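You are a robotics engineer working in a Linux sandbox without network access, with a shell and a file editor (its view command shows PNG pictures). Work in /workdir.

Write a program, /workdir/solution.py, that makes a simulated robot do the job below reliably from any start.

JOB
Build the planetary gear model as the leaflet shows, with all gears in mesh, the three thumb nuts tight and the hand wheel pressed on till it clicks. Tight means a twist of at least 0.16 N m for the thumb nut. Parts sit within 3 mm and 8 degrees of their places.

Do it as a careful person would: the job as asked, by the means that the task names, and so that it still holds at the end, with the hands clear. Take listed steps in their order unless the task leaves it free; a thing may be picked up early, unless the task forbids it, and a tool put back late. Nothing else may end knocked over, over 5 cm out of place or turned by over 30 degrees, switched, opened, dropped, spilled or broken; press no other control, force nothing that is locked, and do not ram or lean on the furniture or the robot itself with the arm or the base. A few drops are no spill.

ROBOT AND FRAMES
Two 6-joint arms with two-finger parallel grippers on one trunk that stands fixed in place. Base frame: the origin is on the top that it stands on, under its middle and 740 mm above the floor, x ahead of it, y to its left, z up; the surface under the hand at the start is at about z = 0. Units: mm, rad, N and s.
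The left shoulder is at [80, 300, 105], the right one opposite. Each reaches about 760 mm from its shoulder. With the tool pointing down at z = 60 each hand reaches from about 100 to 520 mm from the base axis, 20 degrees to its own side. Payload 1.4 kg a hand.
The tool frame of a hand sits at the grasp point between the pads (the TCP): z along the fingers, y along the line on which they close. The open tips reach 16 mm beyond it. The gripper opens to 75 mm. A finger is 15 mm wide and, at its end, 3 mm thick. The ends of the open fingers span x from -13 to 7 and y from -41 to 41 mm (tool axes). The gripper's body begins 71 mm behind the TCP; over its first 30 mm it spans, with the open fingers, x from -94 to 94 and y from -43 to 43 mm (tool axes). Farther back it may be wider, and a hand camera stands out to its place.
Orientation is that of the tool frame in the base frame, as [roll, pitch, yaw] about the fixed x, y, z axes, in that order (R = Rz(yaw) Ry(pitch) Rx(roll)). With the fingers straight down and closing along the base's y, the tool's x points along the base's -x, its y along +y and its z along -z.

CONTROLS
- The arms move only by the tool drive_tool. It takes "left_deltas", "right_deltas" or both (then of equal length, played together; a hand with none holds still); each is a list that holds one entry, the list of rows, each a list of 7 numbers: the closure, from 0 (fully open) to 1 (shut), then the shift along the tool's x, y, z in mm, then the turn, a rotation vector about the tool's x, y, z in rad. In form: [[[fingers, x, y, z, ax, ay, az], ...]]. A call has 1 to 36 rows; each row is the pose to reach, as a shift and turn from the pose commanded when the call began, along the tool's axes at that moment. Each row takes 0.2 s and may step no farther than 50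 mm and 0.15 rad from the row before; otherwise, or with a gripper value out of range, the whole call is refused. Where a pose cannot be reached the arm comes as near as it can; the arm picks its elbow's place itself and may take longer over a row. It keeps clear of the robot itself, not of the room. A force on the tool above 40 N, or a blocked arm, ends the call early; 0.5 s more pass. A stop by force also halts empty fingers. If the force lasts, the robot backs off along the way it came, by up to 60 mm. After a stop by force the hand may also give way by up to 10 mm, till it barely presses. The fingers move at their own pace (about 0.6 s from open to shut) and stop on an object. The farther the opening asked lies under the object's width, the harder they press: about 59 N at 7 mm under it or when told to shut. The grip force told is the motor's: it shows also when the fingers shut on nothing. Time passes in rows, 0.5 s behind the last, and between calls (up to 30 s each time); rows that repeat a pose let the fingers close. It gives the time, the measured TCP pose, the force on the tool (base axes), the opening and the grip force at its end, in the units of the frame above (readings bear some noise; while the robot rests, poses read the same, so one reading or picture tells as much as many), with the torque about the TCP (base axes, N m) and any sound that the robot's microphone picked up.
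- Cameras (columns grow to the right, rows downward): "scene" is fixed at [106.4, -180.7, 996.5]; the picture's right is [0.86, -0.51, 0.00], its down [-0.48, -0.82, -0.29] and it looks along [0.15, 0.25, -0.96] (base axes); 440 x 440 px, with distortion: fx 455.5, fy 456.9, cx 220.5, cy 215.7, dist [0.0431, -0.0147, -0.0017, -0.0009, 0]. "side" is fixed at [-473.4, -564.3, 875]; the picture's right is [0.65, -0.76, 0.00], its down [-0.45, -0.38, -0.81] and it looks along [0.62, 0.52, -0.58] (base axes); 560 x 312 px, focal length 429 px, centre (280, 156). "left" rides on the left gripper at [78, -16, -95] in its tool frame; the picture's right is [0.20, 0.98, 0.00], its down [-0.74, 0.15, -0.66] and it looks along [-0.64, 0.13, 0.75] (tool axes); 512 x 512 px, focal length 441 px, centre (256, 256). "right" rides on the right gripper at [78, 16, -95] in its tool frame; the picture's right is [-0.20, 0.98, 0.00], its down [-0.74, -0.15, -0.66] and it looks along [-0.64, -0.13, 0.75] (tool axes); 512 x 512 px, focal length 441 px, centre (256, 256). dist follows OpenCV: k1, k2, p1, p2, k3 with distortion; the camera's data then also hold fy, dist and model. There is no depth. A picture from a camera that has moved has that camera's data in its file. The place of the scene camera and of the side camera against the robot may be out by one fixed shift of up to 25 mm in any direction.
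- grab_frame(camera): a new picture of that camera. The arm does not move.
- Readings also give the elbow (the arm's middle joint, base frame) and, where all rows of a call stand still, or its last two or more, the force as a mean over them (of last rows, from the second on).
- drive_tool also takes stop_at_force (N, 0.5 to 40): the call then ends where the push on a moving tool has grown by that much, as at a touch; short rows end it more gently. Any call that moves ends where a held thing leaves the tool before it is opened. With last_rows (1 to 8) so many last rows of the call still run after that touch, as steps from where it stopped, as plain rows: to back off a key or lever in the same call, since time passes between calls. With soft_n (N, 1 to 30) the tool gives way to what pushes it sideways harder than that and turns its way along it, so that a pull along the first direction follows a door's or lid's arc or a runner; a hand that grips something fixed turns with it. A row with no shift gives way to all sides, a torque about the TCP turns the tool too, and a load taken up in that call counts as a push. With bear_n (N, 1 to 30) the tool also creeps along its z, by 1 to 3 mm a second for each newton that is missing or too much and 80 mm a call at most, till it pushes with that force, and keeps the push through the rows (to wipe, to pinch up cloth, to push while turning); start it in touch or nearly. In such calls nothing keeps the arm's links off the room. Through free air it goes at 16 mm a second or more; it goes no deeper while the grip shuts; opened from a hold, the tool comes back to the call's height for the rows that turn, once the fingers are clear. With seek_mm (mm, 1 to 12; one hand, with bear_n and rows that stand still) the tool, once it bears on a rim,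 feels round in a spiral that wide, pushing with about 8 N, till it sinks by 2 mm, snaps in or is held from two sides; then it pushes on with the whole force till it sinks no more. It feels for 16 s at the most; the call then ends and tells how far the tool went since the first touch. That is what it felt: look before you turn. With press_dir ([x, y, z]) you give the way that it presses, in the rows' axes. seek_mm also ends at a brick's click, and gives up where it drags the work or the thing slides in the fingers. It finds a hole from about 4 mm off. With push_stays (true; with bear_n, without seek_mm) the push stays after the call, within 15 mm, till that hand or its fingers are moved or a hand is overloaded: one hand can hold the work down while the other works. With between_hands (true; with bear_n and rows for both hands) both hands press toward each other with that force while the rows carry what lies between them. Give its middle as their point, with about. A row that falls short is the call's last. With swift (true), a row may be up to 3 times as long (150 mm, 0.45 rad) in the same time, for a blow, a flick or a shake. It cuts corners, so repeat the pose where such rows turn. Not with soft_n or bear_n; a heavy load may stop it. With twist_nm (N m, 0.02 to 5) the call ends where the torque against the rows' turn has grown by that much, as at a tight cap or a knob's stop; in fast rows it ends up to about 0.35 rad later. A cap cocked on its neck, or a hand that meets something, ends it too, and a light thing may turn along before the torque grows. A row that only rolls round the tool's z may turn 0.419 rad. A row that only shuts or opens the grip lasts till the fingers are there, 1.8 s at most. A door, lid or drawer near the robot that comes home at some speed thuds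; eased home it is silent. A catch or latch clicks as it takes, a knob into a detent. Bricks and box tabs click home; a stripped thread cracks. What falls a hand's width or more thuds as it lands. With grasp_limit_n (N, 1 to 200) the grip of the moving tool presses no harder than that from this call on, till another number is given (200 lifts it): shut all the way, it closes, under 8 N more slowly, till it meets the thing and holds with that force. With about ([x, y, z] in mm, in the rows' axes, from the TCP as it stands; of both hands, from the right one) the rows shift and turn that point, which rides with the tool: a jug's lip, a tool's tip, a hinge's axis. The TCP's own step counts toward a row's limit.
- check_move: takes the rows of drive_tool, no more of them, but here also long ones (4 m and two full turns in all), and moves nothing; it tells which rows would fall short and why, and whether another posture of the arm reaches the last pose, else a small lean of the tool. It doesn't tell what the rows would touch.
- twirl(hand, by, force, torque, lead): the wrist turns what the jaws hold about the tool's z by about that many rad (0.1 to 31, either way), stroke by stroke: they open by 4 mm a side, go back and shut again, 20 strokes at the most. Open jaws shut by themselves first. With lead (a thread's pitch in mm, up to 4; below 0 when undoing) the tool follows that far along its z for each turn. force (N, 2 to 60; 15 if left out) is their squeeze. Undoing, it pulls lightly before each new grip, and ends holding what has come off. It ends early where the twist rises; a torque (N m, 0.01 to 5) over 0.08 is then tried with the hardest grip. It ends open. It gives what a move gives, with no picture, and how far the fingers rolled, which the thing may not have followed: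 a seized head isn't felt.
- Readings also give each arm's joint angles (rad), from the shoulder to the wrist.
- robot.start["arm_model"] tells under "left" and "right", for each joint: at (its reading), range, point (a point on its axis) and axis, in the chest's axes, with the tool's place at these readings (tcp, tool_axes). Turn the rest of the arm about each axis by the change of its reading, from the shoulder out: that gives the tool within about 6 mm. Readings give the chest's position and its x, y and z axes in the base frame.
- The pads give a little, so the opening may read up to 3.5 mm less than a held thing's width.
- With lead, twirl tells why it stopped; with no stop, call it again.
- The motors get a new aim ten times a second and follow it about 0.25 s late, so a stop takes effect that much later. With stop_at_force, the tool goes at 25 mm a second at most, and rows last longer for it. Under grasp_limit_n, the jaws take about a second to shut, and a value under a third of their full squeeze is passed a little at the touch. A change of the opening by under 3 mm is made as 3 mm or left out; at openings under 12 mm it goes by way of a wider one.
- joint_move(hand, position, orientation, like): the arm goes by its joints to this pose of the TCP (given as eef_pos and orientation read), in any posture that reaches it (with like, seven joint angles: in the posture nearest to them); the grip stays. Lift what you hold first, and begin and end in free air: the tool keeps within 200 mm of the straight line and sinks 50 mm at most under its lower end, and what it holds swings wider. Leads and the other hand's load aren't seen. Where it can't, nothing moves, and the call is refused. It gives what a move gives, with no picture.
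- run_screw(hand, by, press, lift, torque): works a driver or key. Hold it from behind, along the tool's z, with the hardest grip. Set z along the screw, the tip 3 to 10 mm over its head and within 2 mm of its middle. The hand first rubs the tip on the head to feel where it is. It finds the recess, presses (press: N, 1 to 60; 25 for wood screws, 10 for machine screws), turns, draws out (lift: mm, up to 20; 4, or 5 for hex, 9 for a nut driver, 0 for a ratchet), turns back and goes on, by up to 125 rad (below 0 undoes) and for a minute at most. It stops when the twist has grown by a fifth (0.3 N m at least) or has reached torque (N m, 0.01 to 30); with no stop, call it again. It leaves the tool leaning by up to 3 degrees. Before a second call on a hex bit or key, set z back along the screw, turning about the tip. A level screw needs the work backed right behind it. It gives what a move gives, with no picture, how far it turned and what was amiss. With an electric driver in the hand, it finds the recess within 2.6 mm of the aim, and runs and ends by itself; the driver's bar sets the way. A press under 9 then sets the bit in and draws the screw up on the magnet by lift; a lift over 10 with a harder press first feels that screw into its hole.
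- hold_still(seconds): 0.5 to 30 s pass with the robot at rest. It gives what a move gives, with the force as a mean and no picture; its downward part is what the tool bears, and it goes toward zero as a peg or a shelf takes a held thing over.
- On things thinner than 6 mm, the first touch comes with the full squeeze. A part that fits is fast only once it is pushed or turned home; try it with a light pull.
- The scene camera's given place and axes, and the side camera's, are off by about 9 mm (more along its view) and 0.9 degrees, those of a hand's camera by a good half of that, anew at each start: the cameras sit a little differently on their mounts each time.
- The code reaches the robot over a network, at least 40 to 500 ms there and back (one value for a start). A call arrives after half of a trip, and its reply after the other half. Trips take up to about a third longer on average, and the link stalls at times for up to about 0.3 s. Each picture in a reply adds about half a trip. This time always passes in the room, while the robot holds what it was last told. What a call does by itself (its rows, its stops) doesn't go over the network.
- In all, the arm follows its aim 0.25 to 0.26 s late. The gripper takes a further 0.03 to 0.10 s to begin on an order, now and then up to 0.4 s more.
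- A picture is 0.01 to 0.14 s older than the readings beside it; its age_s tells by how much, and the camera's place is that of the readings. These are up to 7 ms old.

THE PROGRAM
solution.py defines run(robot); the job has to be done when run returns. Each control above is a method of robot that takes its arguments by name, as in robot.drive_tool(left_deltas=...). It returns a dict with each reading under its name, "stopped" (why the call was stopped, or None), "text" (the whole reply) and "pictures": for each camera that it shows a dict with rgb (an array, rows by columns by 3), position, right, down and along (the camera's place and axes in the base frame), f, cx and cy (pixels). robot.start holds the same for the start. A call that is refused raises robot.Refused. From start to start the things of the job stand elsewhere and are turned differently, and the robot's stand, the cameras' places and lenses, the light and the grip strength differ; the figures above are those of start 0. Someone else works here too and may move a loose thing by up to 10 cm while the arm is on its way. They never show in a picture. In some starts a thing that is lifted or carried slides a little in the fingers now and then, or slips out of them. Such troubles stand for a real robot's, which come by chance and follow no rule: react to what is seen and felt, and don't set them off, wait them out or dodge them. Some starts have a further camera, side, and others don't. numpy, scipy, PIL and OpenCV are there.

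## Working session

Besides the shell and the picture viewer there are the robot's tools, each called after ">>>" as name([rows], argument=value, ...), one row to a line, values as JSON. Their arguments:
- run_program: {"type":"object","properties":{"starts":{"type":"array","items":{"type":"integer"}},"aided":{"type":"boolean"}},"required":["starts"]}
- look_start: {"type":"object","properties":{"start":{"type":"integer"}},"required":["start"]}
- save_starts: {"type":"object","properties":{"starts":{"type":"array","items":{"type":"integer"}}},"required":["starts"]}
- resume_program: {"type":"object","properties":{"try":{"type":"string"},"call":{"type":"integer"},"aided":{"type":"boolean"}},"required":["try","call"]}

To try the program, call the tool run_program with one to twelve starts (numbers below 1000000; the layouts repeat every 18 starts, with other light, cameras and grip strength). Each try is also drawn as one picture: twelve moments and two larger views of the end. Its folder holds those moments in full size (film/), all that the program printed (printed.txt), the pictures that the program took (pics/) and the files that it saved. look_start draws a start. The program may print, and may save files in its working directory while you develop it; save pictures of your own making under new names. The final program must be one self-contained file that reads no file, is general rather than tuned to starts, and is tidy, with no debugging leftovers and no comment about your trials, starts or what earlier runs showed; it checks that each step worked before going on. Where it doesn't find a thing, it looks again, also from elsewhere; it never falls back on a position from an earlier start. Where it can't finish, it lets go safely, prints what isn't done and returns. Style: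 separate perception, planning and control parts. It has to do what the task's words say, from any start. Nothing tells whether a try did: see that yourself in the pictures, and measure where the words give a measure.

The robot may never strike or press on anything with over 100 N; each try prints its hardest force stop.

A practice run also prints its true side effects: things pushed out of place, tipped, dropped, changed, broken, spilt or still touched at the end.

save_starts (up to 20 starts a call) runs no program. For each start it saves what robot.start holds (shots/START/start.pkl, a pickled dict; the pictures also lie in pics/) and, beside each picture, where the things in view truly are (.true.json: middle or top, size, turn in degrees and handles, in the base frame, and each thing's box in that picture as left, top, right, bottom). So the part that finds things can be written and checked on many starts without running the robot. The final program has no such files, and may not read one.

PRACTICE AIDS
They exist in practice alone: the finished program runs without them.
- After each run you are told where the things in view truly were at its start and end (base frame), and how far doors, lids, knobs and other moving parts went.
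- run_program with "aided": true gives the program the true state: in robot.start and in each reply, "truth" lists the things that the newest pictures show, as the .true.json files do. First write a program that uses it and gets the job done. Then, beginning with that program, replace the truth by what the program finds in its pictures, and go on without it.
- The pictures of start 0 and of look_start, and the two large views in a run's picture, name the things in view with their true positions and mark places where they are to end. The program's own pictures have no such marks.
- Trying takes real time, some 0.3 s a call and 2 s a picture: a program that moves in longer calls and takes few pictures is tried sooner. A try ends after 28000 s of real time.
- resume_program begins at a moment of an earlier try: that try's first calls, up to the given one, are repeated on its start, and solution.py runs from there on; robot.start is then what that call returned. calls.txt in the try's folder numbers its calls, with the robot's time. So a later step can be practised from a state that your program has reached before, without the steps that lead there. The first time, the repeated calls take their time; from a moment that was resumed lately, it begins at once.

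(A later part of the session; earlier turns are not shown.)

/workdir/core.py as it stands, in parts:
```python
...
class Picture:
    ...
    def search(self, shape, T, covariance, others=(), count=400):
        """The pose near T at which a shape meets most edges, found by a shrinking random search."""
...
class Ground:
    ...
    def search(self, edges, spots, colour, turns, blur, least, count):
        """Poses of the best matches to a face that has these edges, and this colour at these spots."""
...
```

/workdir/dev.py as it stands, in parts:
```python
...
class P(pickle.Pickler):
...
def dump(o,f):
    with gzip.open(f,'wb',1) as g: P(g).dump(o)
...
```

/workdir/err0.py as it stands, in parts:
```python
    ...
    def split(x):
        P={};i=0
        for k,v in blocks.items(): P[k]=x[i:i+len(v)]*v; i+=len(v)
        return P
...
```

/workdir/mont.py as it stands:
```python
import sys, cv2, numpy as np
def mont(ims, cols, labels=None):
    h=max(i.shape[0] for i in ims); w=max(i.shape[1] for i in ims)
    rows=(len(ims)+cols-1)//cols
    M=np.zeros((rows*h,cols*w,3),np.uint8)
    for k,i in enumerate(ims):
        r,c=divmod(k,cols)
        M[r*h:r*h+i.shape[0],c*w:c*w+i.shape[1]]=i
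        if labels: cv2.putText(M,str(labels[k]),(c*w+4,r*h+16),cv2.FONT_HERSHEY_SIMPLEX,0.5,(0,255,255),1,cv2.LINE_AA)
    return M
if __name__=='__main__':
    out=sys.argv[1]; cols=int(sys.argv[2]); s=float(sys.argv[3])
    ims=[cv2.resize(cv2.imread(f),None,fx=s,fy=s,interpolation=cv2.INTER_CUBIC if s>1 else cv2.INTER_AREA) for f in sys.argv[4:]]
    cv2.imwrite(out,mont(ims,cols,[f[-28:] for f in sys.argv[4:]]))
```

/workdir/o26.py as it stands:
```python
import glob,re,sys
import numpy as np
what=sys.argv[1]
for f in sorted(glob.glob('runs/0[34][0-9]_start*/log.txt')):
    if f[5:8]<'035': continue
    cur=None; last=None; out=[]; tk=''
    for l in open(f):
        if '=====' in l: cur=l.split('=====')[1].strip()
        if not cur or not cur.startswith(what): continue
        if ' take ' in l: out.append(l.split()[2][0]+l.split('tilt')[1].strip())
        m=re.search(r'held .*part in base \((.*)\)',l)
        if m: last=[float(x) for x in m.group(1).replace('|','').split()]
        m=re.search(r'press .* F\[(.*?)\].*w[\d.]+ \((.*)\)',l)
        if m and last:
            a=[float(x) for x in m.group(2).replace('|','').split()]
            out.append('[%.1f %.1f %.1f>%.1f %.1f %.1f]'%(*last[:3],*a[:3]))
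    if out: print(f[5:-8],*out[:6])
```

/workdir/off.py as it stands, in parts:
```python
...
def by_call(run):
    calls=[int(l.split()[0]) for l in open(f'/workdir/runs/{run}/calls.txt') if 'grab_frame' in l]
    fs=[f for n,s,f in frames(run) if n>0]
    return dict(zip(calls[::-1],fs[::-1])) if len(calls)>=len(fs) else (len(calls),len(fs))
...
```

```bash
cd /workdir && sed -i "s/if ' take ' in l:/if ' take ' in l and 'tilt' in l:/" o26.py && python3 o26.py ring | tail -12; python3 o26.py planet | tail -32 | cut -c1-260; awk -F'[][]' '$2>=509 && $2<=536' runs/045_start134/log.txt | grep '  move\|press\|held' | cut -c1-190; grep -n "^52[0-9]\|^51[89]" runs/045_start134/calls.txt | cut -c1-250
```

```text
043_start92 l0.00 [-0.3 0.7 22.8>0.1 0.8 -0.1]
043_start95 l0.20 [0.4 0.3 23.1>1.2 -0.1 -0.2]
045_start126 l0.00 l0.00 [-0.2 -0.2 22.9>0.8 -0.4 -0.9]
045_start127 l0.00 [-0.1 -0.1 23.1>0.7 1.4 -0.5]
045_start129 l0.00 [-0.1 0.5 22.7>0.7 1.3 -0.1]
045_start130 l0.00 [-0.1 0.2 23.0>0.7 0.3 -0.3]
045_start132 l0.00 [-0.3 -0.4 22.9>0.9 0.2 -0.8]
045_start133 l0.00 [-0.3 0.3 23.6>-0.6 0.5 0.2]
045_start134 l0.20 [0.4 -0.1 22.3>-0.3 2.2 16.6] [0.2 -0.3 23.4>0.1 1.6 17.6] [-0.1 -0.8 23.1>-0.6 1.7 17.0] [0.3 0.5 24.1>-0.1 1.6 17.2] [-0.5 -0.1 24.2>-0.5 1.7 17.0]
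045_start135 l0.00 [0.1 0.4 22.5>0.0 0.1 -0.5]
045_start138 l0.00 [0.2 -0.0 23.5>-0.2 0.2 -0.3]
045_start140 l0.20 [-0.1 -0.3 23.4>0.9 -0.7 -0.8]
035_start60 l0.00 l0.20 [36.2 0.4 22.4>36.5 0.7 6.6]
039_start72 l0.00 [36.4 0.1 24.0>35.6 -0.2 6.3] l0.00 [-18.2 31.6 23.5>-18.3 31.4 6.9] l0.28 l0.20
039_start73 l0.00 [36.0 -0.5 25.3>35.7 0.2 12.6] [36.2 0.2 22.5>36.4 0.5 6.2] l0.00 [-17.9 31.0 24.0>-17.6 31.7 6.6] l0.40
039_start75 l0.00 [36.4 -0.3 22.9>35.7 0.4 6.3] l0.00 [-17.9 31.7 22.1>-17.8 31.2 6.6] l0.00 [-18.2 -31.1 23.7>-17.3 -30.9 6.5]
039_start76 l0.00 [35.8 0.1 22.5>36.0 0.4 6.1] l0.00 [-18.0 30.8 23.9>-18.5 31.1 7.3] l0.00 [-18.1 -31.1 23.0>-17.8 -30.6 6.2]
039_start78 l0.20 [35.7 -0.1 22.5>35.6 -0.1 17.0] [36.1 -0.3 23.3>36.2 -0.6 12.8] [36.5 -0.3 22.9>36.5 -0.0 6.1] l0.00 [-17.8 30.9 22.8>-18.1 30.9 6.7]
039_start79 l0.00 [36.1 -0.1 22.8>36.2 0.4 6.7] l0.00 [-17.7 31.6 23.1>-17.6 31.6 6.8] l0.40 [-18.2 -30.8 23.5>-18.2 -31.5 7.0]
039_start80 l0.40 [36.1 0.4 22.5>36.6 0.7 6.8] l0.20 [-17.8 31.1 23.9>-17.4 30.5 7.0] l0.40 [-17.9 -30.7 23.1>-18.4 -31.4 6.5]
039_start81 l0.00 [35.9 0.2 23.2>35.6 0.5 7.1] l0.00 [-18.1 31.6 23.1>-17.7 31.5 7.3] l0.00 [-18.5 -31.1 23.2>-17.9 -31.2 7.0]
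039_start86 l0.40 [36.9 0.7 21.7>37.2 0.5 5.7] l0.20 l0.20 [-17.8 31.2 23.6>-17.6 30.7 6.4] l0.44
043_start100 l0.00 [36.1 0.2 24.3>36.0 -0.0 6.7] l0.00 [-18.1 31.4 22.9>-18.0 31.0 7.0] l0.00 [-18.2 -31.3 23.3>-17.5 -31.4 6.7]
043_start102 l0.00 [36.1 0.6 22.1>35.4 0.3 7.2] l0.00 [-17.6 31.5 22.1>-17.9 31.5 7.0]
043_start103 l0.00 [35.7 0.1 22.6>35.6 -0.0 6.3] l0.00 [-17.9 31.0 22.6>-17.6 31.3 7.0] l0.00 l0.00
043_start104 l0.40 [35.5 -0.4 22.4>35.9 -0.5 17.1] [36.1 -0.2 23.9>37.1 0.3 6.2] l0.20 [-17.8 31.5 22.8>-18.2 30.9 7.0] l0.16
043_start106 l0.40 [36.2 -0.1 22.5>37.1 0.5 7.0] l0.20 [-18.1 31.4 24.0>-17.5 31.6 7.3] l0.20 [-18.1 -31.3 21.8>-18.8 -31.3 11.2]
043_start107 l0.40 [35.8 0.4 23.2>36.0 -0.0 16.7] [36.4 0.2 25.4>37.3 0.4 6.5] l0.20 [-18.0 31.5 22.2>-17.4 30.8 6.7] l0.20
043_start92 l0.00 [35.7 -0.2 22.3>35.8 0.5 6.3] l0.00 [-17.8 31.4 23.2>-17.6 31.6 6.5] l0.00 [-17.6 -31.1 23.4>-17.4 -30.4 6.7]
043_start95 l0.20 [36.3 -0.0 22.9>36.5 0.1 6.4] l0.20 l0.20 l0.20 [-17.5 31.4 22.9>-17.3 30.6 6.7]
044_start102 l0.16 l0.00
044_start112 l0.60 l0.00
044_start114 l0.75 r0.75 r0.20
045_start126 l0.00 [36.5 0.1 23.7>36.2 -0.1 6.6] l0.00 [-17.9 31.5 22.9>-17.6 31.2 6.9] l0.20 l0.00
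045_start127 l0.00 [36.0 -0.3 22.2>36.5 -0.1 6.3] l0.00 [-18.0 31.4 22.1>-17.7 31.6 6.5] l0.00 [-17.6 -31.2 23.7>-16.9 -30.8 6.8]
045_start129 l0.00 [36.1 0.4 22.1>35.9 0.7 6.9] l0.00 [-18.2 31.2 22.8>-17.9 31.4 6.7] l0.00 [-17.9 -30.7 24.0>-17.1 -30.3 16.9]
045_start130 l0.00 [35.7 -0.0 23.1>35.8 0.1 7.1] l0.00 [-17.7 31.3 23.4>-17.5 31.7 7.1] l0.00 [-18.1 -31.5 23.4>-17.5 -31.1 6.9]
045_start132 l0.20 [35.6 0.1 22.3>35.7 0.3 16.8] [36.4 -0.2 23.7>37.2 0.3 6.0] l0.00 [-18.4 31.0 23.2>-18.2 31.6 12.4] [-18.1 31.2 23.2>-17.7 31.4 6.5]
045_start133 l0.00 [36.0 0.2 23.4>35.7 0.2 7.2] l0.00 [-18.1 30.9 23.1>-18.7 31.3 7.6] l0.00 [-17.7 -31.3 22.2>-17.9 -31.6 7.0]
045_start134 l0.40 [36.5 0.1 21.2>37.3 0.3 5.8] l0.20 [-17.9 31.1 23.3>-17.7 30.5 7.6] l0.40 [-18.3 -30.8 21.2>-19.0 -32.1 5.5]
045_start135 l0.00 [35.5 0.1 22.9>35.1 -0.2 6.1] l0.00 [-17.8 31.1 22.3>-17.5 30.9 6.5] l0.00 [-17.6 -30.9 22.7>-16.5 -30.4 16.9]
045_start138 l0.00 [35.7 0.1 23.0>35.8 0.4 6.9] l0.00 [-17.8 31.5 23.7>-18.2 30.9 7.3] l0.16 l0.00
045_start140 l0.40 [35.5 0.1 21.8>37.1 1.0 12.8] [35.7 0.0 22.9>37.4 0.5 12.4] [35.9 -0.8 23.0>36.7 -1.0 12.7] [36.4 -0.2 23.1>37.2 0.7 5.8] l0.20
[510]   move [-0.7 -0.4 -2.8] F [ 0.2 -0.1 -2.2] (132.63 278.47 18.42 | 0.1 0.4 -9.1)
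[512]  held 0.70 seen 0.35 (0.13 -0.08 0.96 | 0.2 -0.1 -0.2) part in base (-2.41 -2.07 67.66 | -0.2 -0.2 -40.6)
[513]   move [ 0.2  1.5 -1.2] F [ 1.   0.1 -0.7] (0.45 1.84 27.92 | 0.4 0.1 -39.7)
[514]   move [ 0.1  1.1 -0.1] F [-0.1 -1.5 -1.3] (0.24 1.36 22.82 | 0.2 0.1 -39.7)
[515]   move [0.5 0.3 0.8] F [ 0.8 -1.2 -0.2] (0.64 0.56 23.94 | 0.1 -0.2 -39.9)
[516]   move [0.6 0.1 1.8] F [-0.2 -0.6 -0.4] (0.83 0.15 25.24 | 0.0 -0.2 -39.9)
[517]   move [ 0.3 -0.7  0.1] F [-0.2  0.5 -0.4] (0.50 -0.80 23.82 | -0.0 -0.1 -40.0)
[518]  held 0.70 seen 0.35 (0.06 -0.11 0.87 | 0.1 -0.0 -0.3) part in base (1.47 -0.00 23.87 | -0.1 -0.2 -40.1)
[519]   move [-0.7  1.6 -1.9] F [ 0.2 -0.1  0.2] (-0.06 1.61 21.26 | 0.2 0.2 -40.2)
[520]   move [ 0.2 -1.2  0.4] F [ 0.4 -0.8  0.4] (-0.14 -0.69 22.68 | -0.2 0.2 -40.0)
[521]   move [-0.4 -0.3 -0.6] F [-0.6 -1.2  0.3] (-0.45 -0.42 22.30 | -0.0 0.0 -40.0)
[522]  held 0.70 seen 0.35 (0.04 -0.07 0.88 | 0.1 0.0 -0.2) part in base (0.41 -0.11 22.32 | -0.1 -0.0 -39.8)
[523]   press 4 6.3s F[0.  0.9 3.4] T[ 0.1  -0.04 -0.01] w13.5 (-0.31 2.20 16.61 | 0.4 0.0 -39.8)
[524]   move [ 0.8 -1.4 -0.9] F [-0.1  0.4  0.4] (0.59 -1.31 28.25 | -0.1 -0.2 -39.7)
[525]   move [ 0.2 -0.5 -2.5] F [ 1.8 -2.4 -0.2] (0.01 -0.81 20.24 | -0.2 0.2 -40.2)
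[526]   move [-1.   0.8  0.5] F [ 0.8 -1.6 -1.6] (-0.87 0.71 22.60 | 0.0 0.2 -40.1)
[527]   move [-0.2 -0.3 -0.1] F [-0.1  0.2 -0.8] (-0.50 -0.21 22.66 | -0.1 0.1 -40.1)
[528]   move [-0.3  0.2  0.9] F [ 0.6 -0.7 -0.1] (-0.38 0.35 23.80 | -0.0 -0.0 -39.8)
[529]  held 0.70 seen 0.35 (-0.06 0.01 0.90 | 0.1 0.0 -0.2) part in base (-1.05 -0.11 23.83 | -0.1 0.0 -39.8)
[530]   move [-0.2 -0.9  1. ] F [-0.3 -0.2 -0.3] (-0.68 -0.79 24.18 | -0.2 0.0 -39.8)
[531]   move [-0.3  0.  -1.5] F [ 0.4 -0.9 -0.7] (-0.57 0.04 21.81 | -0.1 0.1 -39.8)
[532]   move [ 0.2 -0.3  0.5] F [-0.2  1.  -0.8] (0.02 -0.53 23.09 | -0.1 -0.0 -40.1)
[533]  held 0.71 seen 0.35 (-0.10 0.01 0.86 | 0.1 0.1 -0.1) part in base (-0.39 -1.04 23.30 | -0.3 -0.0 -40.1)
[534]   move [0.4 0.2 0.1] F [ 0.1 -0.2 -0.5] (0.32 -0.08 23.37 | 0.2 -0.0 -40.0)
[535]  held 0.71 seen 0.35 (-0.12 0.03 0.87 | 0.1 0.1 -0.1) part in base (0.22 -0.31 23.40 | 0.1 -0.0 -40.0)
[536]   press 4 6.5s F[-0.7 -0.4  3.6] T[ 0.15 -0.07  0.01] w13.5 (0.12 1.62 17.56 | 0.5 0.0 -39.9)
518:518 772.4 s grab_frame
519:519 774.2 s drive_tool
520:520 775.6 s drive_tool
521:521 777.0 s drive_tool
522:522 777.0 s grab_frame
523:523 784.2 s drive_tool
524:524 786.0 s drive_tool
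525:525 786.8 s drive_tool
526:526 788.2 s drive_tool
527:527 789.6 s drive_tool
528:528 791.0 s drive_tool
529:529 791.0 s grab_frame
```

```bash
cd /workdir && cat > o27.py <<'E'
import glob,re,sys
import numpy as np
rows=[]
for f in sorted(glob.glob('runs/0[34][0-9]_start*/log.txt')):
    if f[5:8]<'035': continue
    cur=None; last=None; mv=[]; prev=None
    for l in open(f):
        if '=====' in l: cur=l.split('=====')[1].split(' t=')[0].strip()
        if ' take ' in l: mv=[]; last=None; tilt=l.split('tilt')[-1].strip()[:4]; hand=l.split()[2][0]; n=0; first=None; nh=0
        m=re.search(r'  move \[(.*?)\].*\((.*)\)',l)
        if m:
            a=[float(x) for x in m.group(2).replace('|','').split()]; mv.append((np.array([float(x) for x in m.group(1).split()]),np.array(a[:3])))
        m=re.search(r'held .*part in base \((.*)\)',l)
        if m:
            last=np.array([float(x) for x in m.group(1).replace('|','').split()][:3]); nh+=1
            if nh==1: mv=[]
        m=re.search(r'press .* F\[(.*?)\].*w[\d.]+ \((.*)\)',l)
        if m and last is not None and len(mv)>1:
            a=np.array([float(x) for x in m.group(2).replace('|','').split()][:3])
            seats=[np.zeros(2)]+[36*np.array([np.cos(k*2*np.pi/3),np.sin(k*2*np.pi/3)]) for k in range(3)]
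            s=min(seats,key=lambda s:np.linalg.norm(s-a[:2]))
            rows.append((f[5:-8],cur,hand,tilt,n,mv[0][1][:2]-s,mv[1][1][:2]-s,last[:2]-s,a[:2]-s,last[2]-a[2],a[2])); n+=1; last=None
import pickle; pickle.dump(rows,open('press.pkl','wb'))
np.set_printoptions(precision=1,suppress=True,sign=' ',floatmode='fixed')
caught={'spacer on t':20,'spacer on p':43,'bearing':45,'sun':20,'planet':11.5,'ring':8,'sleeve':43,'bridge':40,'thumb':48.4,'hand':50}
F=[r for r in rows if r[-1]>=next(v for k,v in caught.items() if r[1].startswith(k))]
print(len(rows),len(F))
for r in F: print(*r[:9],'%.1f'%r[-1])
for name,R in (('fail',F),('ok',[r for r in rows if not any(r is x for x in F)])):
    A=np.array([np.r_[r[5],r[6],r[7],r[8]] for r in R])
    X=np.c_[A[:,[0,1]].ravel(),A[:,[2,3]].ravel(),A[:,[4,5]].ravel()]; y=A[:,[6,7]].ravel()
    c=np.linalg.lstsq(X,y,rcond=None)[0]; print(name,len(R),'coef %.2f %.2f %.2f'%tuple(c),'std %.2f -> %.2f'%(np.sqrt(np.mean(y**2)),np.sqrt(np.mean((y-X@c)**2))))
E
python3 o27.py
```

```text
603 43
035_start59 spacer on the centre pin r 0.20 0 [ 3.0 -1.4] [ 3.0 -1.2] [ 3.2 -0.6] [ 3.1 -0.4] 26.6
035_start59 spacer on the centre pin r 0.20 1 [ 3.0 -1.4] [ 3.0 -1.2] [ 2.8 -0.9] [ 3.0  0.2] 27.1
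035_start59 spacer on the centre pin r 0.20 2 [ 3.0 -1.4] [ 3.0 -1.2] [ 2.8 -0.9] [ 2.7 -0.7] 26.1
035_start59 spacer on the centre pin r 0.20 3 [ 3.0 -1.4] [ 3.0 -1.2] [ 3.4 -0.1] [ 3.4  0.3] 26.8
039_start72 planet gear on post 3 l 0.00 0 [-0.1  0.1] [ 0.7 -0.6] [-0.3  0.4] [ 0.5  0.6] 17.0
039_start73 planet gear on post 1 l 0.00 0 [-2.4  1.3] [ 0.2  0.1] [ 0.0 -0.5] [-0.3  0.2] 12.6
039_start73 planet gear on post 3 l 0.40 0 [-0.2 -0.1] [ 0.3 -0.4] [-0.0  0.4] [ 0.0  0.3] 15.0
039_start78 planet gear on post 1 l 0.20 0 [-1.5  1.4] [ 0.1  0.4] [-0.3 -0.1] [-0.4 -0.1] 17.0
039_start78 planet gear on post 1 l 0.20 1 [-1.5  1.4] [ 0.1  0.4] [ 0.1 -0.3] [ 0.2 -0.6] 12.8
039_start81 sleeve on post 1 l 0.00 0 [ 0.5  1.7] [-0.4  0.7] [-0.0 -0.6] [-0.3  0.0] 53.0
039_start81 sleeve on post 1 l 0.00 1 [ 0.5  1.7] [-0.4  0.7] [-0.1 -0.2] [-0.5  0.3] 53.3
039_start81 sleeve on post 1 l 0.00 2 [ 0.5  1.7] [-0.4  0.7] [ 0.1 -0.3] [ 0.0  0.2] 53.7
039_start81 sleeve on post 1 l 0.00 3 [ 0.5  1.7] [-0.4  0.7] [ 0.4  0.1] [ 0.0  1.0] 53.2
039_start81 sleeve on post 1 l 0.00 4 [ 0.5  1.7] [-0.4  0.7] [-0.0 -0.0] [-0.4  0.1] 53.6
039_start81 sleeve on post 1 l 0.00 5 [ 0.5  1.7] [-0.4  0.7] [ 0.7 -0.1] [ 0.5  0.3] 53.6
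043_start103 thumb nut on post 1 r 0.20 0 [-0.3 -2.1] [ 1.6  0.7] [ 0.6 -0.4] [ 0.3 -0.1] 50.9
043_start103 thumb nut on post 2 r 0.20 0 [ 0.7  0.2] [ 0.6  0.5] [-0.1  0.0] [-0.1  1.0] 50.0
043_start103 thumb nut on post 3 r 0.07 0 [-0.3  0.5] [ 0.1  0.0] [-0.3 -0.3] [ 0.1  0.5] 51.2
043_start104 planet gear on post 1 l 0.40 0 [-1.6  1.4] [ 0.0 -0.1] [-0.5 -0.4] [-0.1 -0.5] 17.1
043_start107 planet gear on post 1 l 0.40 0 [-0.5  0.5] [ 0.1  0.2] [-0.2  0.4] [-0.0 -0.0] 16.7
043_start92 thumb nut on post 1 r 0.09 0 [ 0.0  0.4] [ 0.6 -0.5] [ 0.1 -0.7] [ 0.7 -0.1] 50.3
045_start129 planet gear on post 3 l 0.00 0 [ 0.3  0.8] [ 0.4  0.5] [ 0.1  0.5] [ 0.9  0.9] 16.9
045_start132 planet gear on post 1 l 0.20 0 [-1.8  1.0] [-0.1 -0.2] [-0.4  0.1] [-0.3  0.3] 16.8
045_start132 planet gear on post 2 l 0.00 0 [ 0.6 -0.3] [-0.2  0.6] [-0.5 -0.2] [-0.2  0.4] 12.4
045_start134 ring gear l 0.20 0 [ 0.5  1.8] [ 0.2  1.4] [ 0.4 -0.1] [-0.3  2.2] 16.6
045_start134 ring gear l 0.20 1 [ 0.5  1.8] [ 0.2  1.4] [ 0.2 -0.3] [ 0.1  1.6] 17.6
045_start134 ring gear l 0.20 2 [ 0.5  1.8] [ 0.2  1.4] [-0.1 -0.8] [-0.6  1.7] 17.0
045_start134 ring gear l 0.20 3 [ 0.5  1.8] [ 0.2  1.4] [ 0.3  0.5] [-0.1  1.6] 17.2
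045_start134 ring gear l 0.20 4 [ 0.5  1.8] [ 0.2  1.4] [-0.5 -0.1] [-0.5  1.7] 17.0
045_start134 ring gear l 0.20 5 [ 0.5  1.8] [ 0.2  1.4] [ 0.2 -0.3] [-0.0  1.2] 16.8
045_start134 ring gear l 0.20 6 [ 0.5  1.8] [ 0.2  1.4] [-0.1  0.9] [-0.2  1.6] 17.3
045_start134 ring gear l 0.20 0 [ 0.6 -0.8] [-0.0 -0.0] [-0.3 -0.1] [-1.4  0.3] 17.2
045_start134 ring gear l 0.20 1 [ 0.6 -0.8] [-0.0 -0.0] [-0.3 -0.1] [-1.0  0.6] 16.3
045_start134 ring gear l 0.20 2 [ 0.6 -0.8] [-0.0 -0.0] [ 0.6 -0.9] [-0.8 -0.2] 16.6
045_start134 ring gear l 0.20 3 [ 0.6 -0.8] [-0.0 -0.0] [ 0.1  0.5] [-1.0  0.8] 16.1
045_start134 ring gear l 0.20 4 [ 0.6 -0.8] [-0.0 -0.0] [-0.5  0.1] [-1.0  0.8] 17.0
045_start134 ring gear l 0.20 5 [ 0.6 -0.8] [-0.0 -0.0] [ 0.1 -0.3] [-1.1  0.1] 16.3
045_start134 ring gear l 0.20 6 [ 0.6 -0.8] [-0.0 -0.0] [ 0.3  0.5] [-0.8  1.3] 15.9
045_start135 planet gear on post 3 l 0.00 0 [-0.7  1.0] [ 0.0  0.6] [ 0.4  0.3] [ 1.5  0.7] 16.9
045_start138 thumb nut on post 2 l 0.40 0 [-1.4 -0.1] [ 0.5  0.1] [ 0.2  0.2] [-0.7  0.4] 50.1
045_start140 planet gear on post 1 l 0.40 0 [-1.5  1.8] [-0.3  0.2] [-0.5  0.1] [ 1.1  1.0] 12.8
045_start140 planet gear on post 1 l 0.40 1 [-1.5  1.8] [-0.3  0.2] [-0.3  0.0] [ 1.4  0.5] 12.4
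045_start140 planet gear on post 1 l 0.40 2 [-1.5  1.8] [-0.3  0.2] [-0.1 -0.8] [ 0.7 -1.0] 12.7
fail 43 coef -0.05 0.68 0.35 std 1.00 -> 0.65
ok 560 coef 0.18 0.04 0.39 std 1.03 -> 1.01
```

```bash
cd /workdir && cat > o28.py <<'E'
import glob,re,sys
import numpy as np
R=[]
for f in sorted(glob.glob('runs/0[34][0-9]_start*/log.txt')):
    if f[5:8]<'035': continue
    cur=''; held=None
    for l in open(f):
        if '=====' in l: cur=l.split('=====')[1].split(' t=')[0].strip()
        n=l[1:].split(']')[0]
        if ' held ' in l: held=n
        m=re.search(r'mounted planet gear ([-\d.]+) seen ([\d.]+) \((.*)\) z',l)
        if m and float(m.group(2))>.15:
            t=[float(x) for x in m.group(3).replace('|','').split()]
            R.append((f[5:-8],n,cur[:6],held==n,float(m.group(1)),float(m.group(2)),np.hypot(t[0],t[1]),t[2]))
for held in (True,False):
  for lo,hi in ((.15,.35),(.35,1.1)):
    X=[r for r in R if r[3]==held and lo<r[5]<=hi and '134' not in r[0]]
    a=np.array([r[4:] for r in X]); print(held,lo,len(X),'score pct',np.percentile(a[:,0],[0,1,5,50]).round(2),'off',np.percentile(a[:,2],[50,95,99,100]).round(2))
    for r in sorted(X,key=lambda r:r[4])[:8]: print('    ',r[:6],'%.1f'%r[6])
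print([ (r[1],r[3],r[4],r[5],round(r[6],1)) for r in R if '134' in r[0] and r[4]<.5 and int(r[1])>574 and r[5]>.35])
E
python3 o28.py
```

```text
True 0.15 212 score pct [0.48 0.52 0.57 0.74] off [0.39 0.73 0.82 0.84]
     ('039_start79', '497', 'ring g', True, 0.48, 0.17) 0.2
     ('039_start81', '498', 'ring g', True, 0.48, 0.17) 0.4
     ('045_start127', '467', 'ring g', True, 0.52, 0.19) 0.2
     ('045_start132', '429', 'ring g', True, 0.52, 0.17) 0.3
     ('045_start133', '684', 'ring g', True, 0.53, 0.2) 0.5
     ('045_start130', '412', 'ring g', True, 0.54, 0.23) 0.5
     ('039_start73', '477', 'ring g', True, 0.55, 0.2) 0.5
     ('043_start103', '466', 'ring g', True, 0.55, 0.22) 0.1
True 0.35 298 score pct [0.52 0.53 0.54 0.68] off [0.33 0.69 0.87 1.16]
     ('039_start73', '454', 'planet', True, 0.52, 0.59) 0.5
     ('039_start73', '458', 'planet', True, 0.52, 0.6) 0.6
     ('039_start73', '446', 'planet', True, 0.53, 0.55) 0.4
     ('039_start73', '450', 'planet', True, 0.53, 0.59) 0.4
     ('039_start73', '462', 'planet', True, 0.53, 0.56) 0.5
     ('039_start78', '525', 'planet', True, 0.53, 0.54) 0.6
     ('039_start78', '529', 'planet', True, 0.53, 0.61) 0.5
     ('039_start78', '529', 'planet', True, 0.53, 0.57) 0.7
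False 0.15 226 score pct [0.47 0.55 0.6  0.72] off [0.34 0.68 0.82 1.15]
     ('043_start104', '537', 'bridge', False, 0.47, 0.34) 0.8
     ('043_start100', '619', 'bridge', False, 0.52, 0.16) 0.5
     ('039_start80', '657', 'bridge', False, 0.54, 0.26) 0.8
     ('045_start138', '936', 'hand w', False, 0.56, 0.34) 0.1
     ('045_start130', '522', 'bridge', False, 0.57, 0.24) 0.3
     ('045_start133', '798', 'bridge', False, 0.57, 0.24) 0.5
     ('045_start127', '819', 'thumb ', False, 0.58, 0.35) 0.1
     ('045_start133', '730', 'sleeve', False, 0.59, 0.17) 0.5
False 0.35 509 score pct [0.56 0.59 0.64 0.78] off [0.31 0.6  0.8  1.31]
     ('045_start133', '922', 'thumb ', False, 0.56, 0.51) 0.6
     ('045_start130', '522', 'bridge', False, 0.57, 0.39) 0.2
     ('043_start106', '794', 'bridge', False, 0.58, 0.39) 0.3
     ('039_start80', '774', 'thumb ', False, 0.59, 0.42) 0.3
     ('039_start81', '883', 'thumb ', False, 0.59, 0.44) 0.1
     ('043_start95', '1024', 'thumb ', False, 0.59, 0.41) 0.3
     ('039_start75', '874', 'hand w', False, 0.6, 0.39) 0.4
     ('039_start81', '651', 'bridge', False, 0.6, 0.36) 0.3
[('599', False, 0.24, 0.66, np.float64(1.8)), ('601', False, 0.27, 0.74, np.float64(2.1)), ('603', False, 0.34, 0.85, np.float64(1.9)), ('615', True, 0.23, 0.64, np.float64(1.0)), ('631', False, 0.23, 0.66, np.float64(1.0)), ('633', False, 0.26, 0.72, np.float64(2.1)), ('635', False, 0.38, 0.86, np.float64(3.1)), ('647', True, 0.2, 0.72, np.float64(1.1)), ('663', False, 0.21, 0.66, np.float64(0.6)), ('665', False, 0.26, 0.74, np.float64(2.1)), ('667', False, 0.34, 0.85, np.float64(2.0)), ('679', True, 0.25, 0.63, np.float64(1.6)), ('695', False, 0.24, 0.63, np.float64(1.7)), ('697', False, 0.25, 0.73, np.float64(2.1)), ('699', False, 0.35, 0.85, np.float64(2.2)),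 ('710', True, 0.27, 0.75, np.float64(2.2)), ('726', False, 0.26, 0.63, np.float64(1.8)), ('728', False, 0.23, 0.72, np.float64(2.0)), ('730', False, 0.34, 0.86, np.float64(2.1)), ('741', True, 0.19, 0.39, np.float64(0.3)), ('757', False, 0.23, 0.66, np.float64(1.7)), ('759', False, 0.27, 0.74, np.float64(2.1)), ('761', False, 0.34, 0.86, np.float64(2.1)), ('772', True, 0.25, 0.76, np.float64(1.9)), ('788', False, 0.23, 0.64, np.float64(1.3)), ('790', False, 0.26, 0.69, np.float64(1.4)), ('792', False, 0.34, 0.84, np.float64(1.9)), ('803', True, 0.18, 0.76, np.float64(0.9)), ('819', False, 0.26, 0.63, np.float64(1.8)), ('821', False, 0.22, 0.72, np.float64(2.0)), ('823', False, 0.34, 0.85, np.float64(1.8)), ('851', True, 0.41, 0.36, np.float64(0.5)), ('855', True, 0.38, 0.36, np.float64(0.5)), ('874', True, 0.38, 0.37, np.float64(0.6)), ('884', True, 0.4, 0.38, np.float64(0.5)), ('888', True, 0.4, 0.36, np.float64(0.5)), ('902', True, 0.4, 0.37, np.float64(0.6)), ('906', True, 0.39, 0.37, np.float64(0.6))]
```

```bash
cd /workdir && awk -F'[][]' '$2>=240 && $2<=420' runs/045_start126/log.txt | grep -v '  move\|\] look' | cut -c1-170 | head -120
```

```text
[242]  held 0.51 seen 0.62 (-0.06 -0.27 0.63 | -0.2 -0.0 0.0) part in base (-18.03 -32.22 53.97 | 0.1 0.3 60.0)
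[245]  held 0.53 seen 0.62 (-0.13 -0.20 0.65 | -0.2 -0.0 0.0) part in base (-18.03 -32.26 53.94 | 0.1 -0.1 60.1)
[247]  held 0.55 seen 0.62 (0.03 -0.23 0.61 | -0.2 -0.1 0.0) part in base (-17.42 -31.44 55.23 | 0.1 -0.3 60.1)
[248]   press 7 8.1s F[-0.4 -0.9  5.7] T[-0.05  0.04 -0.02] w16.5 (-17.04 -31.16 -0.80 | 0.4 -0.7 60.0)
[249]   grip 24.5  F[-2.2 -3.3  5.1] T[-0.05 -0.05 -0.02] w24.4
[251]  ONPIN spacer z 0.04 (seat 0) 0.85 seen 0.71
[251] ===== spacer on post 3 placed z 0.04 t=416 cpu=83 real=646 mem=485
[251] ===== bearing on post 1  t=416 cpu=84 real=646 mem=485
[251] take left bearing(339,-0,13.8 t0|1.82/10) cost 1.8  tilt 0.00
[253]   grip 75.0  F[ 0.9  0.2 -0.1] T[ 0.01  0.03 -0.02] w74.5
[258]   grip 32.0  F[ 0.9 -0.8  1.2] T[ 0.01 -0.01  0.04] w31.9
[262]   grip 0.0  F[-0.3 -1.   0.4] T[0.   0.01 0.  ] w20.7
[265]  held 0.50 seen 0.72 (0.26 -0.10 -1.30 | 0.5 0.0 0.0) part in base (34.81 1.54 65.04 | 1.1 0.4 44.7)
[270]  held 0.47 seen 0.72 (0.25 -0.06 -1.25 | 0.5 0.0 -0.0) part in base (35.53 0.34 54.07 | 0.1 -0.0 45.1)
[271]   press 30 5.3s F[ 0.6  0.  28.2] T[-0.1  -0.03  0.  ] w20.7 (33.16 2.47 37.78 | -0.3 -0.4 45.0)
[272]   press 3 1.6s F[0.  0.1 4.3] T[ 0.02 -0.01 -0.04] w20.7 (35.07 0.96 44.80 | -0.1 -0.2 45.0)
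[273]   press 30 4.6s F[ 2.6 -1.4 30.8] T[-0.04  0.01  0.  ] w20.7 (32.63 2.92 37.70 | -0.2 -0.3 44.9)
[274]   press 3 1.6s F[-1.8  0.3  3.1] T[-0.01 -0.03  0.03] w20.7 (35.21 1.39 44.40 | -0.1 -0.3 45.0)
[275]   grip 28.7  F[-1.4  0.9 -0.2] T[ 0.02 -0.01 -0.03] w28.6
[277]  ONPIN bearing z 46.13 (seat 8) 0.42 seen 1.00
[277] ===== bearing on post 1 placed z 46.13 t=466 cpu=86 real=712 mem=485
[283]   grip 0.0  F[-1.2  0.8 -0.7] T[-0.02 -0.01 -0.02] w21.6
[284]   press 30 4.7s F[-0.9 -4.  29.8] T[0.04 0.05 0.03] w20.7 (34.88 2.56 35.55 | 0.3 -1.0 44.8)
[285]   press 3 1.6s F[-1.6  0.   3.5] T[ 0.01 -0.03  0.02] w20.7 (36.65 0.51 42.26 | 0.3 -0.8 44.8)
[286]   press 30 4.4s F[-0.2 -3.1 29.6] T[0.   0.05 0.06] w20.7 (34.71 2.52 35.35 | 0.2 -1.0 44.8)
[287]   press 3 1.6s F[0.  0.2 4.7] T[0.04 0.01 0.01] w20.7 (36.59 0.70 42.18 | 0.4 -0.8 44.9)
[288]   grip 28.7  F[-0.5  0.1  0.9] T[ 0.   -0.02  0.03] w28.6
[290]  ONPIN bearing z 46.27 (seat 8) 0.41 seen 1.00
[290] ===== bearing on post 1 placed z 46.27 t=491 cpu=87 real=755 mem=485
[296]   grip 0.0  F[-1.6  1.3  0.5] T[-0.02 -0.01 -0.01] w20.7
[297]   press 30 4.7s F[-0.9 -4.1 29.3] T[0.   0.04 0.04] w20.7 (34.38 2.35 38.38 | -0.1 -0.7 44.9)
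[298]   press 3 1.6s F[-1.1 -1.5  3.6] T[ 0.03 -0.03  0.02] w20.7 (36.28 0.26 45.41 | -0.1 -0.3 45.0)
[299]   grip 28.7  F[-0.3 -1.   1.1] T[-0.03  0.01  0.04] w28.6
[301]  ONPIN bearing z 46.72 (seat 8) 0.41 seen 1.00
[301] ===== bearing on post 1 placed z 46.72 t=508 cpu=88 real=780 mem=485
[307]   grip 0.0  F[ 0.4 -0.8  2.5] T[0.01 0.   0.  ] w20.7
[308]   press 30 4.7s F[-0.9 -4.3 28.9] T[-0.03  0.03  0.02] w20.7 (34.28 2.31 38.85 | -0.1 -0.6 45.0)
[309]   press 3 1.6s F[-2.3 -0.4  3.2] T[-0.01 -0.03  0.  ] w20.7 (36.27 0.57 45.64 | -0.1 -0.6 45.0)
[310]   grip 28.7  F[-0.6 -0.5  0.8] T[ 0.02  0.01 -0.03] w28.6
[312]  ONPIN bearing z 46.42 (seat 8) 0.42 seen 1.00
[312] ===== bearing on post 1 placed z 46.42 t=525 cpu=89 real=804 mem=485
[312] TROUBLE ('the bearing on post 1 does not go down to its seat',) <- build advance
[312] ##### recover bearing on post 1 None t=525 cpu=89 real=804 mem=485
[315]   grip 75.0  F[-1.2  0.5  0.1] T[0.03 0.01 0.  ] w75.0
[316]   grip 75.0  F[ 0.  -0.2  0.5] T[ 0.03 -0.01  0.  ] w74.8
[318]  ONPIN bearing None 0.24 seen 0.84
[320]  ONPIN bearing None 0.22 seen 0.85
[322]  ONPIN bearing None 0.25 seen 0.84
[322] search (None,) []
[322] ##### recovered bearing(341,-60,14.0 t0|3.30/16) bearing(342,-120,13.9 t0|5.00/20) bridge(411,313,19.9 t0|3.71/15) hand wh(379,-241,3.8 t19|0.29/13) planet (286,352
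[322] ===== bearing on post 1 placed z 46.42 t=542 cpu=91 real=819 mem=485
[323]   grip 31.0  F[ 1.1 -0.6  1.3] T[-0.01  0.    0.01] w31.1
[328]   grip 0.0  F[-1.2  0.6  0.3] T[ 0.    0.01 -0.02] w20.7
[329]   press 30 4.7s F[-0.3 -3.8 29.9] T[-0.05  0.04  0.02] w20.7 (34.93 2.50 38.77 | -0.3 -1.2 44.9)
[330]   press 3 1.6s F[-2.1  1.2  5.2] T[ 0.   -0.05 -0.05] w20.7 (36.52 0.73 45.39 | -0.2 -0.9 45.0)
[331]   grip 28.7  F[-0.9  0.2 -0.2] T[ 0.03 -0.02  0.01] w28.6
[333]  ONPIN bearing z 45.97 (seat 8) 0.42 seen 1.00
[333] ===== bearing on post 1 placed z 45.97 t=560 cpu=92 real=844 mem=485
[339]   grip 0.0  F[-1.2  1.2  1.4] T[ 0.02 -0.03 -0.01] w20.7
[340]   press 30 4.6s F[-0.4 -3.4 28.9] T[-0.04  0.06  0.05] w20.7 (34.74 2.64 37.64 | 0.2 -0.5 44.9)
[341]   press 3 1.6s F[-1.9  0.1  3.3] T[ 0.01 -0.02 -0.01] w20.7 (36.53 0.75 44.64 | 0.3 -0.4 44.9)
[342]   grip 28.7  F[ 0.  -0.2  0.7] T[0.06 0.03 0.  ] w28.6
[344]  ONPIN bearing z 45.62 (seat 8) 0.42 seen 1.00
[344] ===== bearing on post 1 placed z 45.62 t=577 cpu=93 real=869 mem=485
[349]   grip 0.0  F[-1.   0.6  1.2] T[ 0.02 -0.06 -0.02] w20.7
[350]   press 30 4.7s F[ 0.  -3.6 31.9] T[0.02 0.1  0.02] w20.7 (34.53 2.14 37.09 | -0.2 -0.1 45.2)
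[351]   press 3 1.6s F[-1.8 -0.2  2.8] T[ 0.01  0.   -0.02] w20.7 (36.36 0.31 44.21 | -0.2 0.1 45.2)
[352]   grip 28.7  F[-1.1  0.5  1.1] T[ 0.04 -0.01 -0.04] w28.6
[354]  ONPIN bearing z 45.69 (seat 8) 0.41 seen 1.00
[354] ===== bearing on post 1 placed z 45.69 t=593 cpu=94 real=899 mem=485
[354] TROUBLE ('the bearing on post 1 does not go down to its seat',) <- build advance
[354] ##### recover bearing on post 1 None t=593 cpu=94 real=899 mem=485
[357]   grip 75.0  F[ 1.1 -0.5 -0.1] T[ 0.02 -0.02  0.03] w75.0
[359]  ONPIN bearing None 0.24 seen 0.83
[361]  ONPIN bearing None 0.23 seen 0.84
[363]  ONPIN bearing None 0.26 seen 0.84
[363] search (None,) []
[363] ##### recovered bearing(341,-60,14.0 t0|3.34/17) bearing(342,-120,13.9 t0|5.00/20) bridge(411,313,19.9 t0|3.91/16) hand wh(379,-241,3.8 t19|0.29/13) planet (286,352
[363] ===== bearing on post 1 placed z 45.69 t=608 cpu=96 real=913 mem=485
[364]   grip 31.0  F[-0.7  0.2  0.9] T[-0.01  0.02  0.01] w31.4
[369]   grip 0.0  F[ 1.5 -1.4  3.6] T[-0.03  0.04 -0.01] w20.7
[370]   press 30 4.7s F[ 0.4 -5.  31. ] T[0.05 0.07 0.03] w20.7 (34.85 2.84 37.54 | -0.1 -1.0 45.3)
[371]   press 3 1.6s F[-0.6 -0.9  5.3] T[0.05 0.01 0.  ] w20.7 (36.57 1.42 44.48 | 0.1 -0.8 45.4)
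[372]   grip 28.7  F[-1.   0.9 -0.2] T[ 0.06 -0.02  0.  ] w28.6
[374]  ONPIN bearing z 46.02 (seat 8) 0.42 seen 1.00
[374] ===== bearing on post 1 placed z 46.02 t=626 cpu=97 real=940 mem=485
[379]   grip 0.0  F[ 1.2 -0.2  1.9] T[-0.01  0.04  0.03] w20.7
[380]   press 30 4.7s F[-0.5 -3.5 31.3] T[0.1  0.09 0.06] w20.7 (34.45 2.63 37.66 | 0.2 -0.7 45.3)
[381]   press 3 1.6s F[-0.8 -1.4  5.5] T[ 0.01 -0.01  0.01] w20.7 (36.47 0.35 44.68 | 0.1 -0.3 45.3)
[382]   grip 28.7  F[-1.2  0.4 -0.7] T[-0.01  0.03  0.02] w28.6
[384]  ONPIN bearing z 45.59 (seat 8) 0.42 seen 1.00
[384] ===== bearing on post 1 placed z 45.59 t=643 cpu=99 real=963 mem=485
[390]   grip 0.0  F[ 2.3 -2.3  5.4] T[0.   0.   0.06] w20.7
[391]   press 30 4.7s F[-0.8 -3.9 29.2] T[0.07 0.06 0.07] w20.7 (34.97 2.46 37.26 | -0.0 -0.7 45.0)
[392]   press 3 1.6s F[-2.1  0.4  3.7] T[ 0.06 -0.03  0.02] w20.7 (36.49 0.56 44.11 | 0.0 -0.3 45.0)
[393]   grip 28.7  F[-0.9 -0.1 -0.1] T[0.03 0.01 0.  ] w28.6
[395]  ONPIN bearing z 47.35 (seat 8) 0.45 seen 1.00
[395] ===== bearing on post 1 placed z 47.35 t=661 cpu=100 real=992 mem=485
[395] TROUBLE ('the bearing on post 1 does not go down to its seat',) <- build advance
[395] ##### recover bearing on post 1 None t=661 cpu=100 real=992 mem=485
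[398]   grip 75.0  F[ 1.6 -1.2  0. ] T[-0.04  0.01 -0.01] w75.0
[400]  ONPIN bearing z 44.27 (seat 8) 0.35 seen 1.00
[402]  ONPIN bearing None 0.21 seen 0.85
[404]  ONPIN bearing None 0.27 seen 0.83
[404] search (None,) []
[404] ##### recovered bearing(341,-60,14.0 t0|3.38/18) bearing(342,-120,13.9 t0|5.00/20) bridge(411,313,19.9 t0|4.10/17) hand wh(379,-241,3.8 t19|0.29/13) planet (286,352
[404] ===== bearing on post 1 placed z 47.35 t=676 cpu=102 real=1007 mem=485
[405]   grip 31.0  F[-1.4  0.  -0.6] T[-0.01  0.02  0.01] w31.4
[411]   grip 0.0  F[ 0.8 -0.2  1.5] T[0.02 0.03 0.01] w20.7
[412]   press 30 4.8s F[ 0.3 -3.7 29.1] T[0.03 0.05 0.03] w20.7 (34.96 2.99 38.02 | 0.1 -1.0 45.1)
[413]   press 3 1.6s F[-1.5  0.4  3. ] T[ 0.01 -0.01 -0.02] w20.7 (37.10 1.10 44.38 | 0.3 -0.8 45.1)
[414]   grip 28.7  F[-0.4  0.   0.9] T[ 0.03 -0.01  0.03] w28.6
[416]  ONPIN bearing z 46.38 (seat 8) 0.60 seen 1.00
[416] ===== bearing on post 1 placed z 46.38 t=696 cpu=104 real=1036 mem=485
```

```bash
cd /workdir && awk -F'[][]' '$2>=416 && $2<=500' runs/045_start126/log.txt | grep -v '  move\|\] look' | cut -c1-170 | head -60; cat > o25.py <<'E'
from off import *
from mont import mont
run='045_start126'; P=by_call(run)
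ims=[];labs=[]
for c in (270,277,318,320,322,416):
    im=cv2.imread(P[c])[::-1,::-1]; ims.append(im); labs.append(c)
cv2.imwrite('view/a.png',mont(ims,3,labs))
E
python3 o25.py
```

```text
[416]  ONPIN bearing z 46.38 (seat 8) 0.60 seen 1.00
[416] ===== bearing on post 1 placed z 46.38 t=696 cpu=104 real=1036 mem=485
[422]   grip 0.0  F[-2.   2.2 -0.6] T[-0.03 -0.03  0.04] w20.7
[423]   press 30 4.7s F[ 0.  -4.4 18.9] T[ 0.05  0.04 -0.01] w20.7 (36.03 0.73 26.86 | 0.2 -0.8 44.6)
[424]   press 3 1.6s F[-2.3 -0.2  4. ] T[-0.01 -0.02 -0.02] w20.7 (36.44 0.42 27.91 | 0.3 -0.7 44.6)
[425]   press 30 3.4s F[ 1.  -3.7 29. ] T[-0.01  0.08  0.02] w20.7 (34.44 2.38 0.73 | 0.9 -0.6 44.5)
[426]   press 3 1.6s F[-1.9 -0.4  4. ] T[0.   0.01 0.02] w20.7 (36.46 0.08 6.17 | 0.4 -0.5 44.5)
[427]   grip 28.7  F[-0.2  0.  -0.7] T[ 0.03 -0.01  0.02] w28.6
[429]  ONPIN bearing z 7.84 (seat 8) 0.70 seen 0.83
[429] ===== bearing on post 1 placed z 7.84 t=720 cpu=105 real=1087 mem=485
[429] ===== bearing on post 2  t=720 cpu=105 real=1087 mem=485
[429] take left bearing(341,-60,14.0 t0|3.38/18) cost 2.1  tilt 0.00
[430]   grip 75.0  F[ 1.2 -0.7  0.6] T[-0.01  0.   -0.01] w75.0
[435]   grip 32.0  F[ 0.4  1.1 -0.5] T[-0.02  0.01  0.  ] w32.2
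[439]   grip 0.0  F[0.3 0.  0.9] T[-0.01 -0.03  0.01] w20.7
[442]  held 0.46 seen 0.71 (0.06 -0.06 -0.34 | 0.5 -0.7 0.0) part in base (-18.81 30.43 66.62 | 1.0 0.0 134.6)
[445]  held 0.48 seen 0.71 (0.02 -0.15 -0.46 | 0.5 -0.7 0.0) part in base (-18.30 30.76 54.28 | -0.1 0.3 135.2)
[446]   press 30 5.3s F[ 2.9 -0.1 27.8] T[ 0.06  0.08 -0.01] w20.7 (-20.65 32.23 2.77 | 0.1 0.4 135.1)
[447]   press 3 1.6s F[-0.6  0.1  2.7] T[-0.01  0.   -0.02] w20.7 (-17.93 30.65 6.74 | -0.6 0.4 135.1)
[448]   grip 28.7  F[-0.8  1.  -0.3] T[-0.04 -0.03 -0.01] w28.6
[450]  ONPIN bearing z 7.85 (seat 8) 0.67 seen 0.83
[450] ===== bearing on post 2 placed z 7.85 t=757 cpu=108 real=1149 mem=485
[450] ===== bearing on post 3  t=757 cpu=108 real=1149 mem=485
[450] take right bearing(342,-120,13.9 t0|5.00/20) cost 3.0  tilt 0.40
[456]   grip 32.0  F[-1.3 -0.2 -0.2] T[-0.02 -0.03  0.02] w32.2
[459]   grip 0.0  F[-0.8 -0.8 -0.6] T[ 0.02 -0.02 -0.01] w20.4
[462]  held 0.69 seen 0.68 (0.40 -0.08 0.73 | 0.1 -0.1 0.0) part in base (-15.65 -31.80 67.45 | 0.3 -0.4 29.6)
[468]  held 0.75 seen 0.67 (0.24 -0.08 0.82 | 0.2 -0.0 0.0) part in base (-18.10 -31.78 54.52 | -0.0 0.0 30.1)
[469]   press 30 5.3s F[-4.4 -8.1 29.5] T[0.09 0.03 0.01] w20.4 (-18.93 -31.86 -2.46 | 0.3 -0.7 29.9)
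[470]   press 3 1.6s F[-1.8 -3.7  4.2] T[ 0.05 -0.04  0.01] w20.4 (-17.93 -30.44 6.61 | 0.2 -0.4 30.0)
[471]   grip 28.4  F[0.9 0.5 0.6] T[ 0.01 -0.02  0.02] w28.6
[473]  ONPIN bearing z 7.89 (seat 8) 0.80 seen 0.85
[473] ===== bearing on post 3 placed z 7.89 t=794 cpu=110 real=1219 mem=485
[473] ===== sun gear  t=794 cpu=110 real=1219 mem=485
[473] take left sun gea(218,370,3.8 t9|0.91/4) cost 1.7  tilt 0.16
[475]   grip 75.0  F[ 1.1 -0.2 -0.2] T[-0.02 -0.03  0.01] w75.0
[480]   grip 25.8  F[ 0.5  0.6 -0.4] T[-0.02 -0.02 -0.03] w25.8
[483]   grip 0.0  F[-0.5 -0.3  0.3] T[-0.02 -0.01  0.  ] w14.3
[486]  held 0.67 seen 0.65 (0.41 0.96 -0.26 | -0.7 0.3 -0.5) part in base (-3.35 -2.86 65.37 | -0.4 0.7 -120.3)
[492]  held 0.68 seen 0.64 (0.35 0.97 -0.08 | -0.5 0.3 -0.2) part in base (0.94 0.90 32.18 | 0.3 -0.0 -119.8)
[495]  held 0.70 seen 0.64 (0.38 0.97 -0.15 | -0.6 0.3 -0.2) part in base (-0.09 0.40 30.44 | 0.2 0.2 -120.0)
[496]   press 7 4.5s F[ 1.1 -0.7  6.6] T[-0.04 -0.03  0.  ] w14.3 (-0.08 -0.36 6.78 | 0.2 -0.3 -120.0)
[497]   grip 22.3  F[-0.7  0.5  0.3] T[0.02 0.   0.04] w22.4
[499]  ONPIN sun gear z 8.30 (seat 8) 0.71 seen 1.00
[499] ===== sun gear placed z 8.30 t=838 cpu=112 real=1288 mem=485
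[499] ===== planet gear on post 1  t=838 cpu=112 real=1288 mem=485
[499] take left planet (286,352,6.4 t0|2.38/9) cost 1.3  tilt 0.00
[500]   grip 75.0  F[ 0.8  0.9 -1.4] T[ 0.02 -0.02  0.  ] w75.0
```

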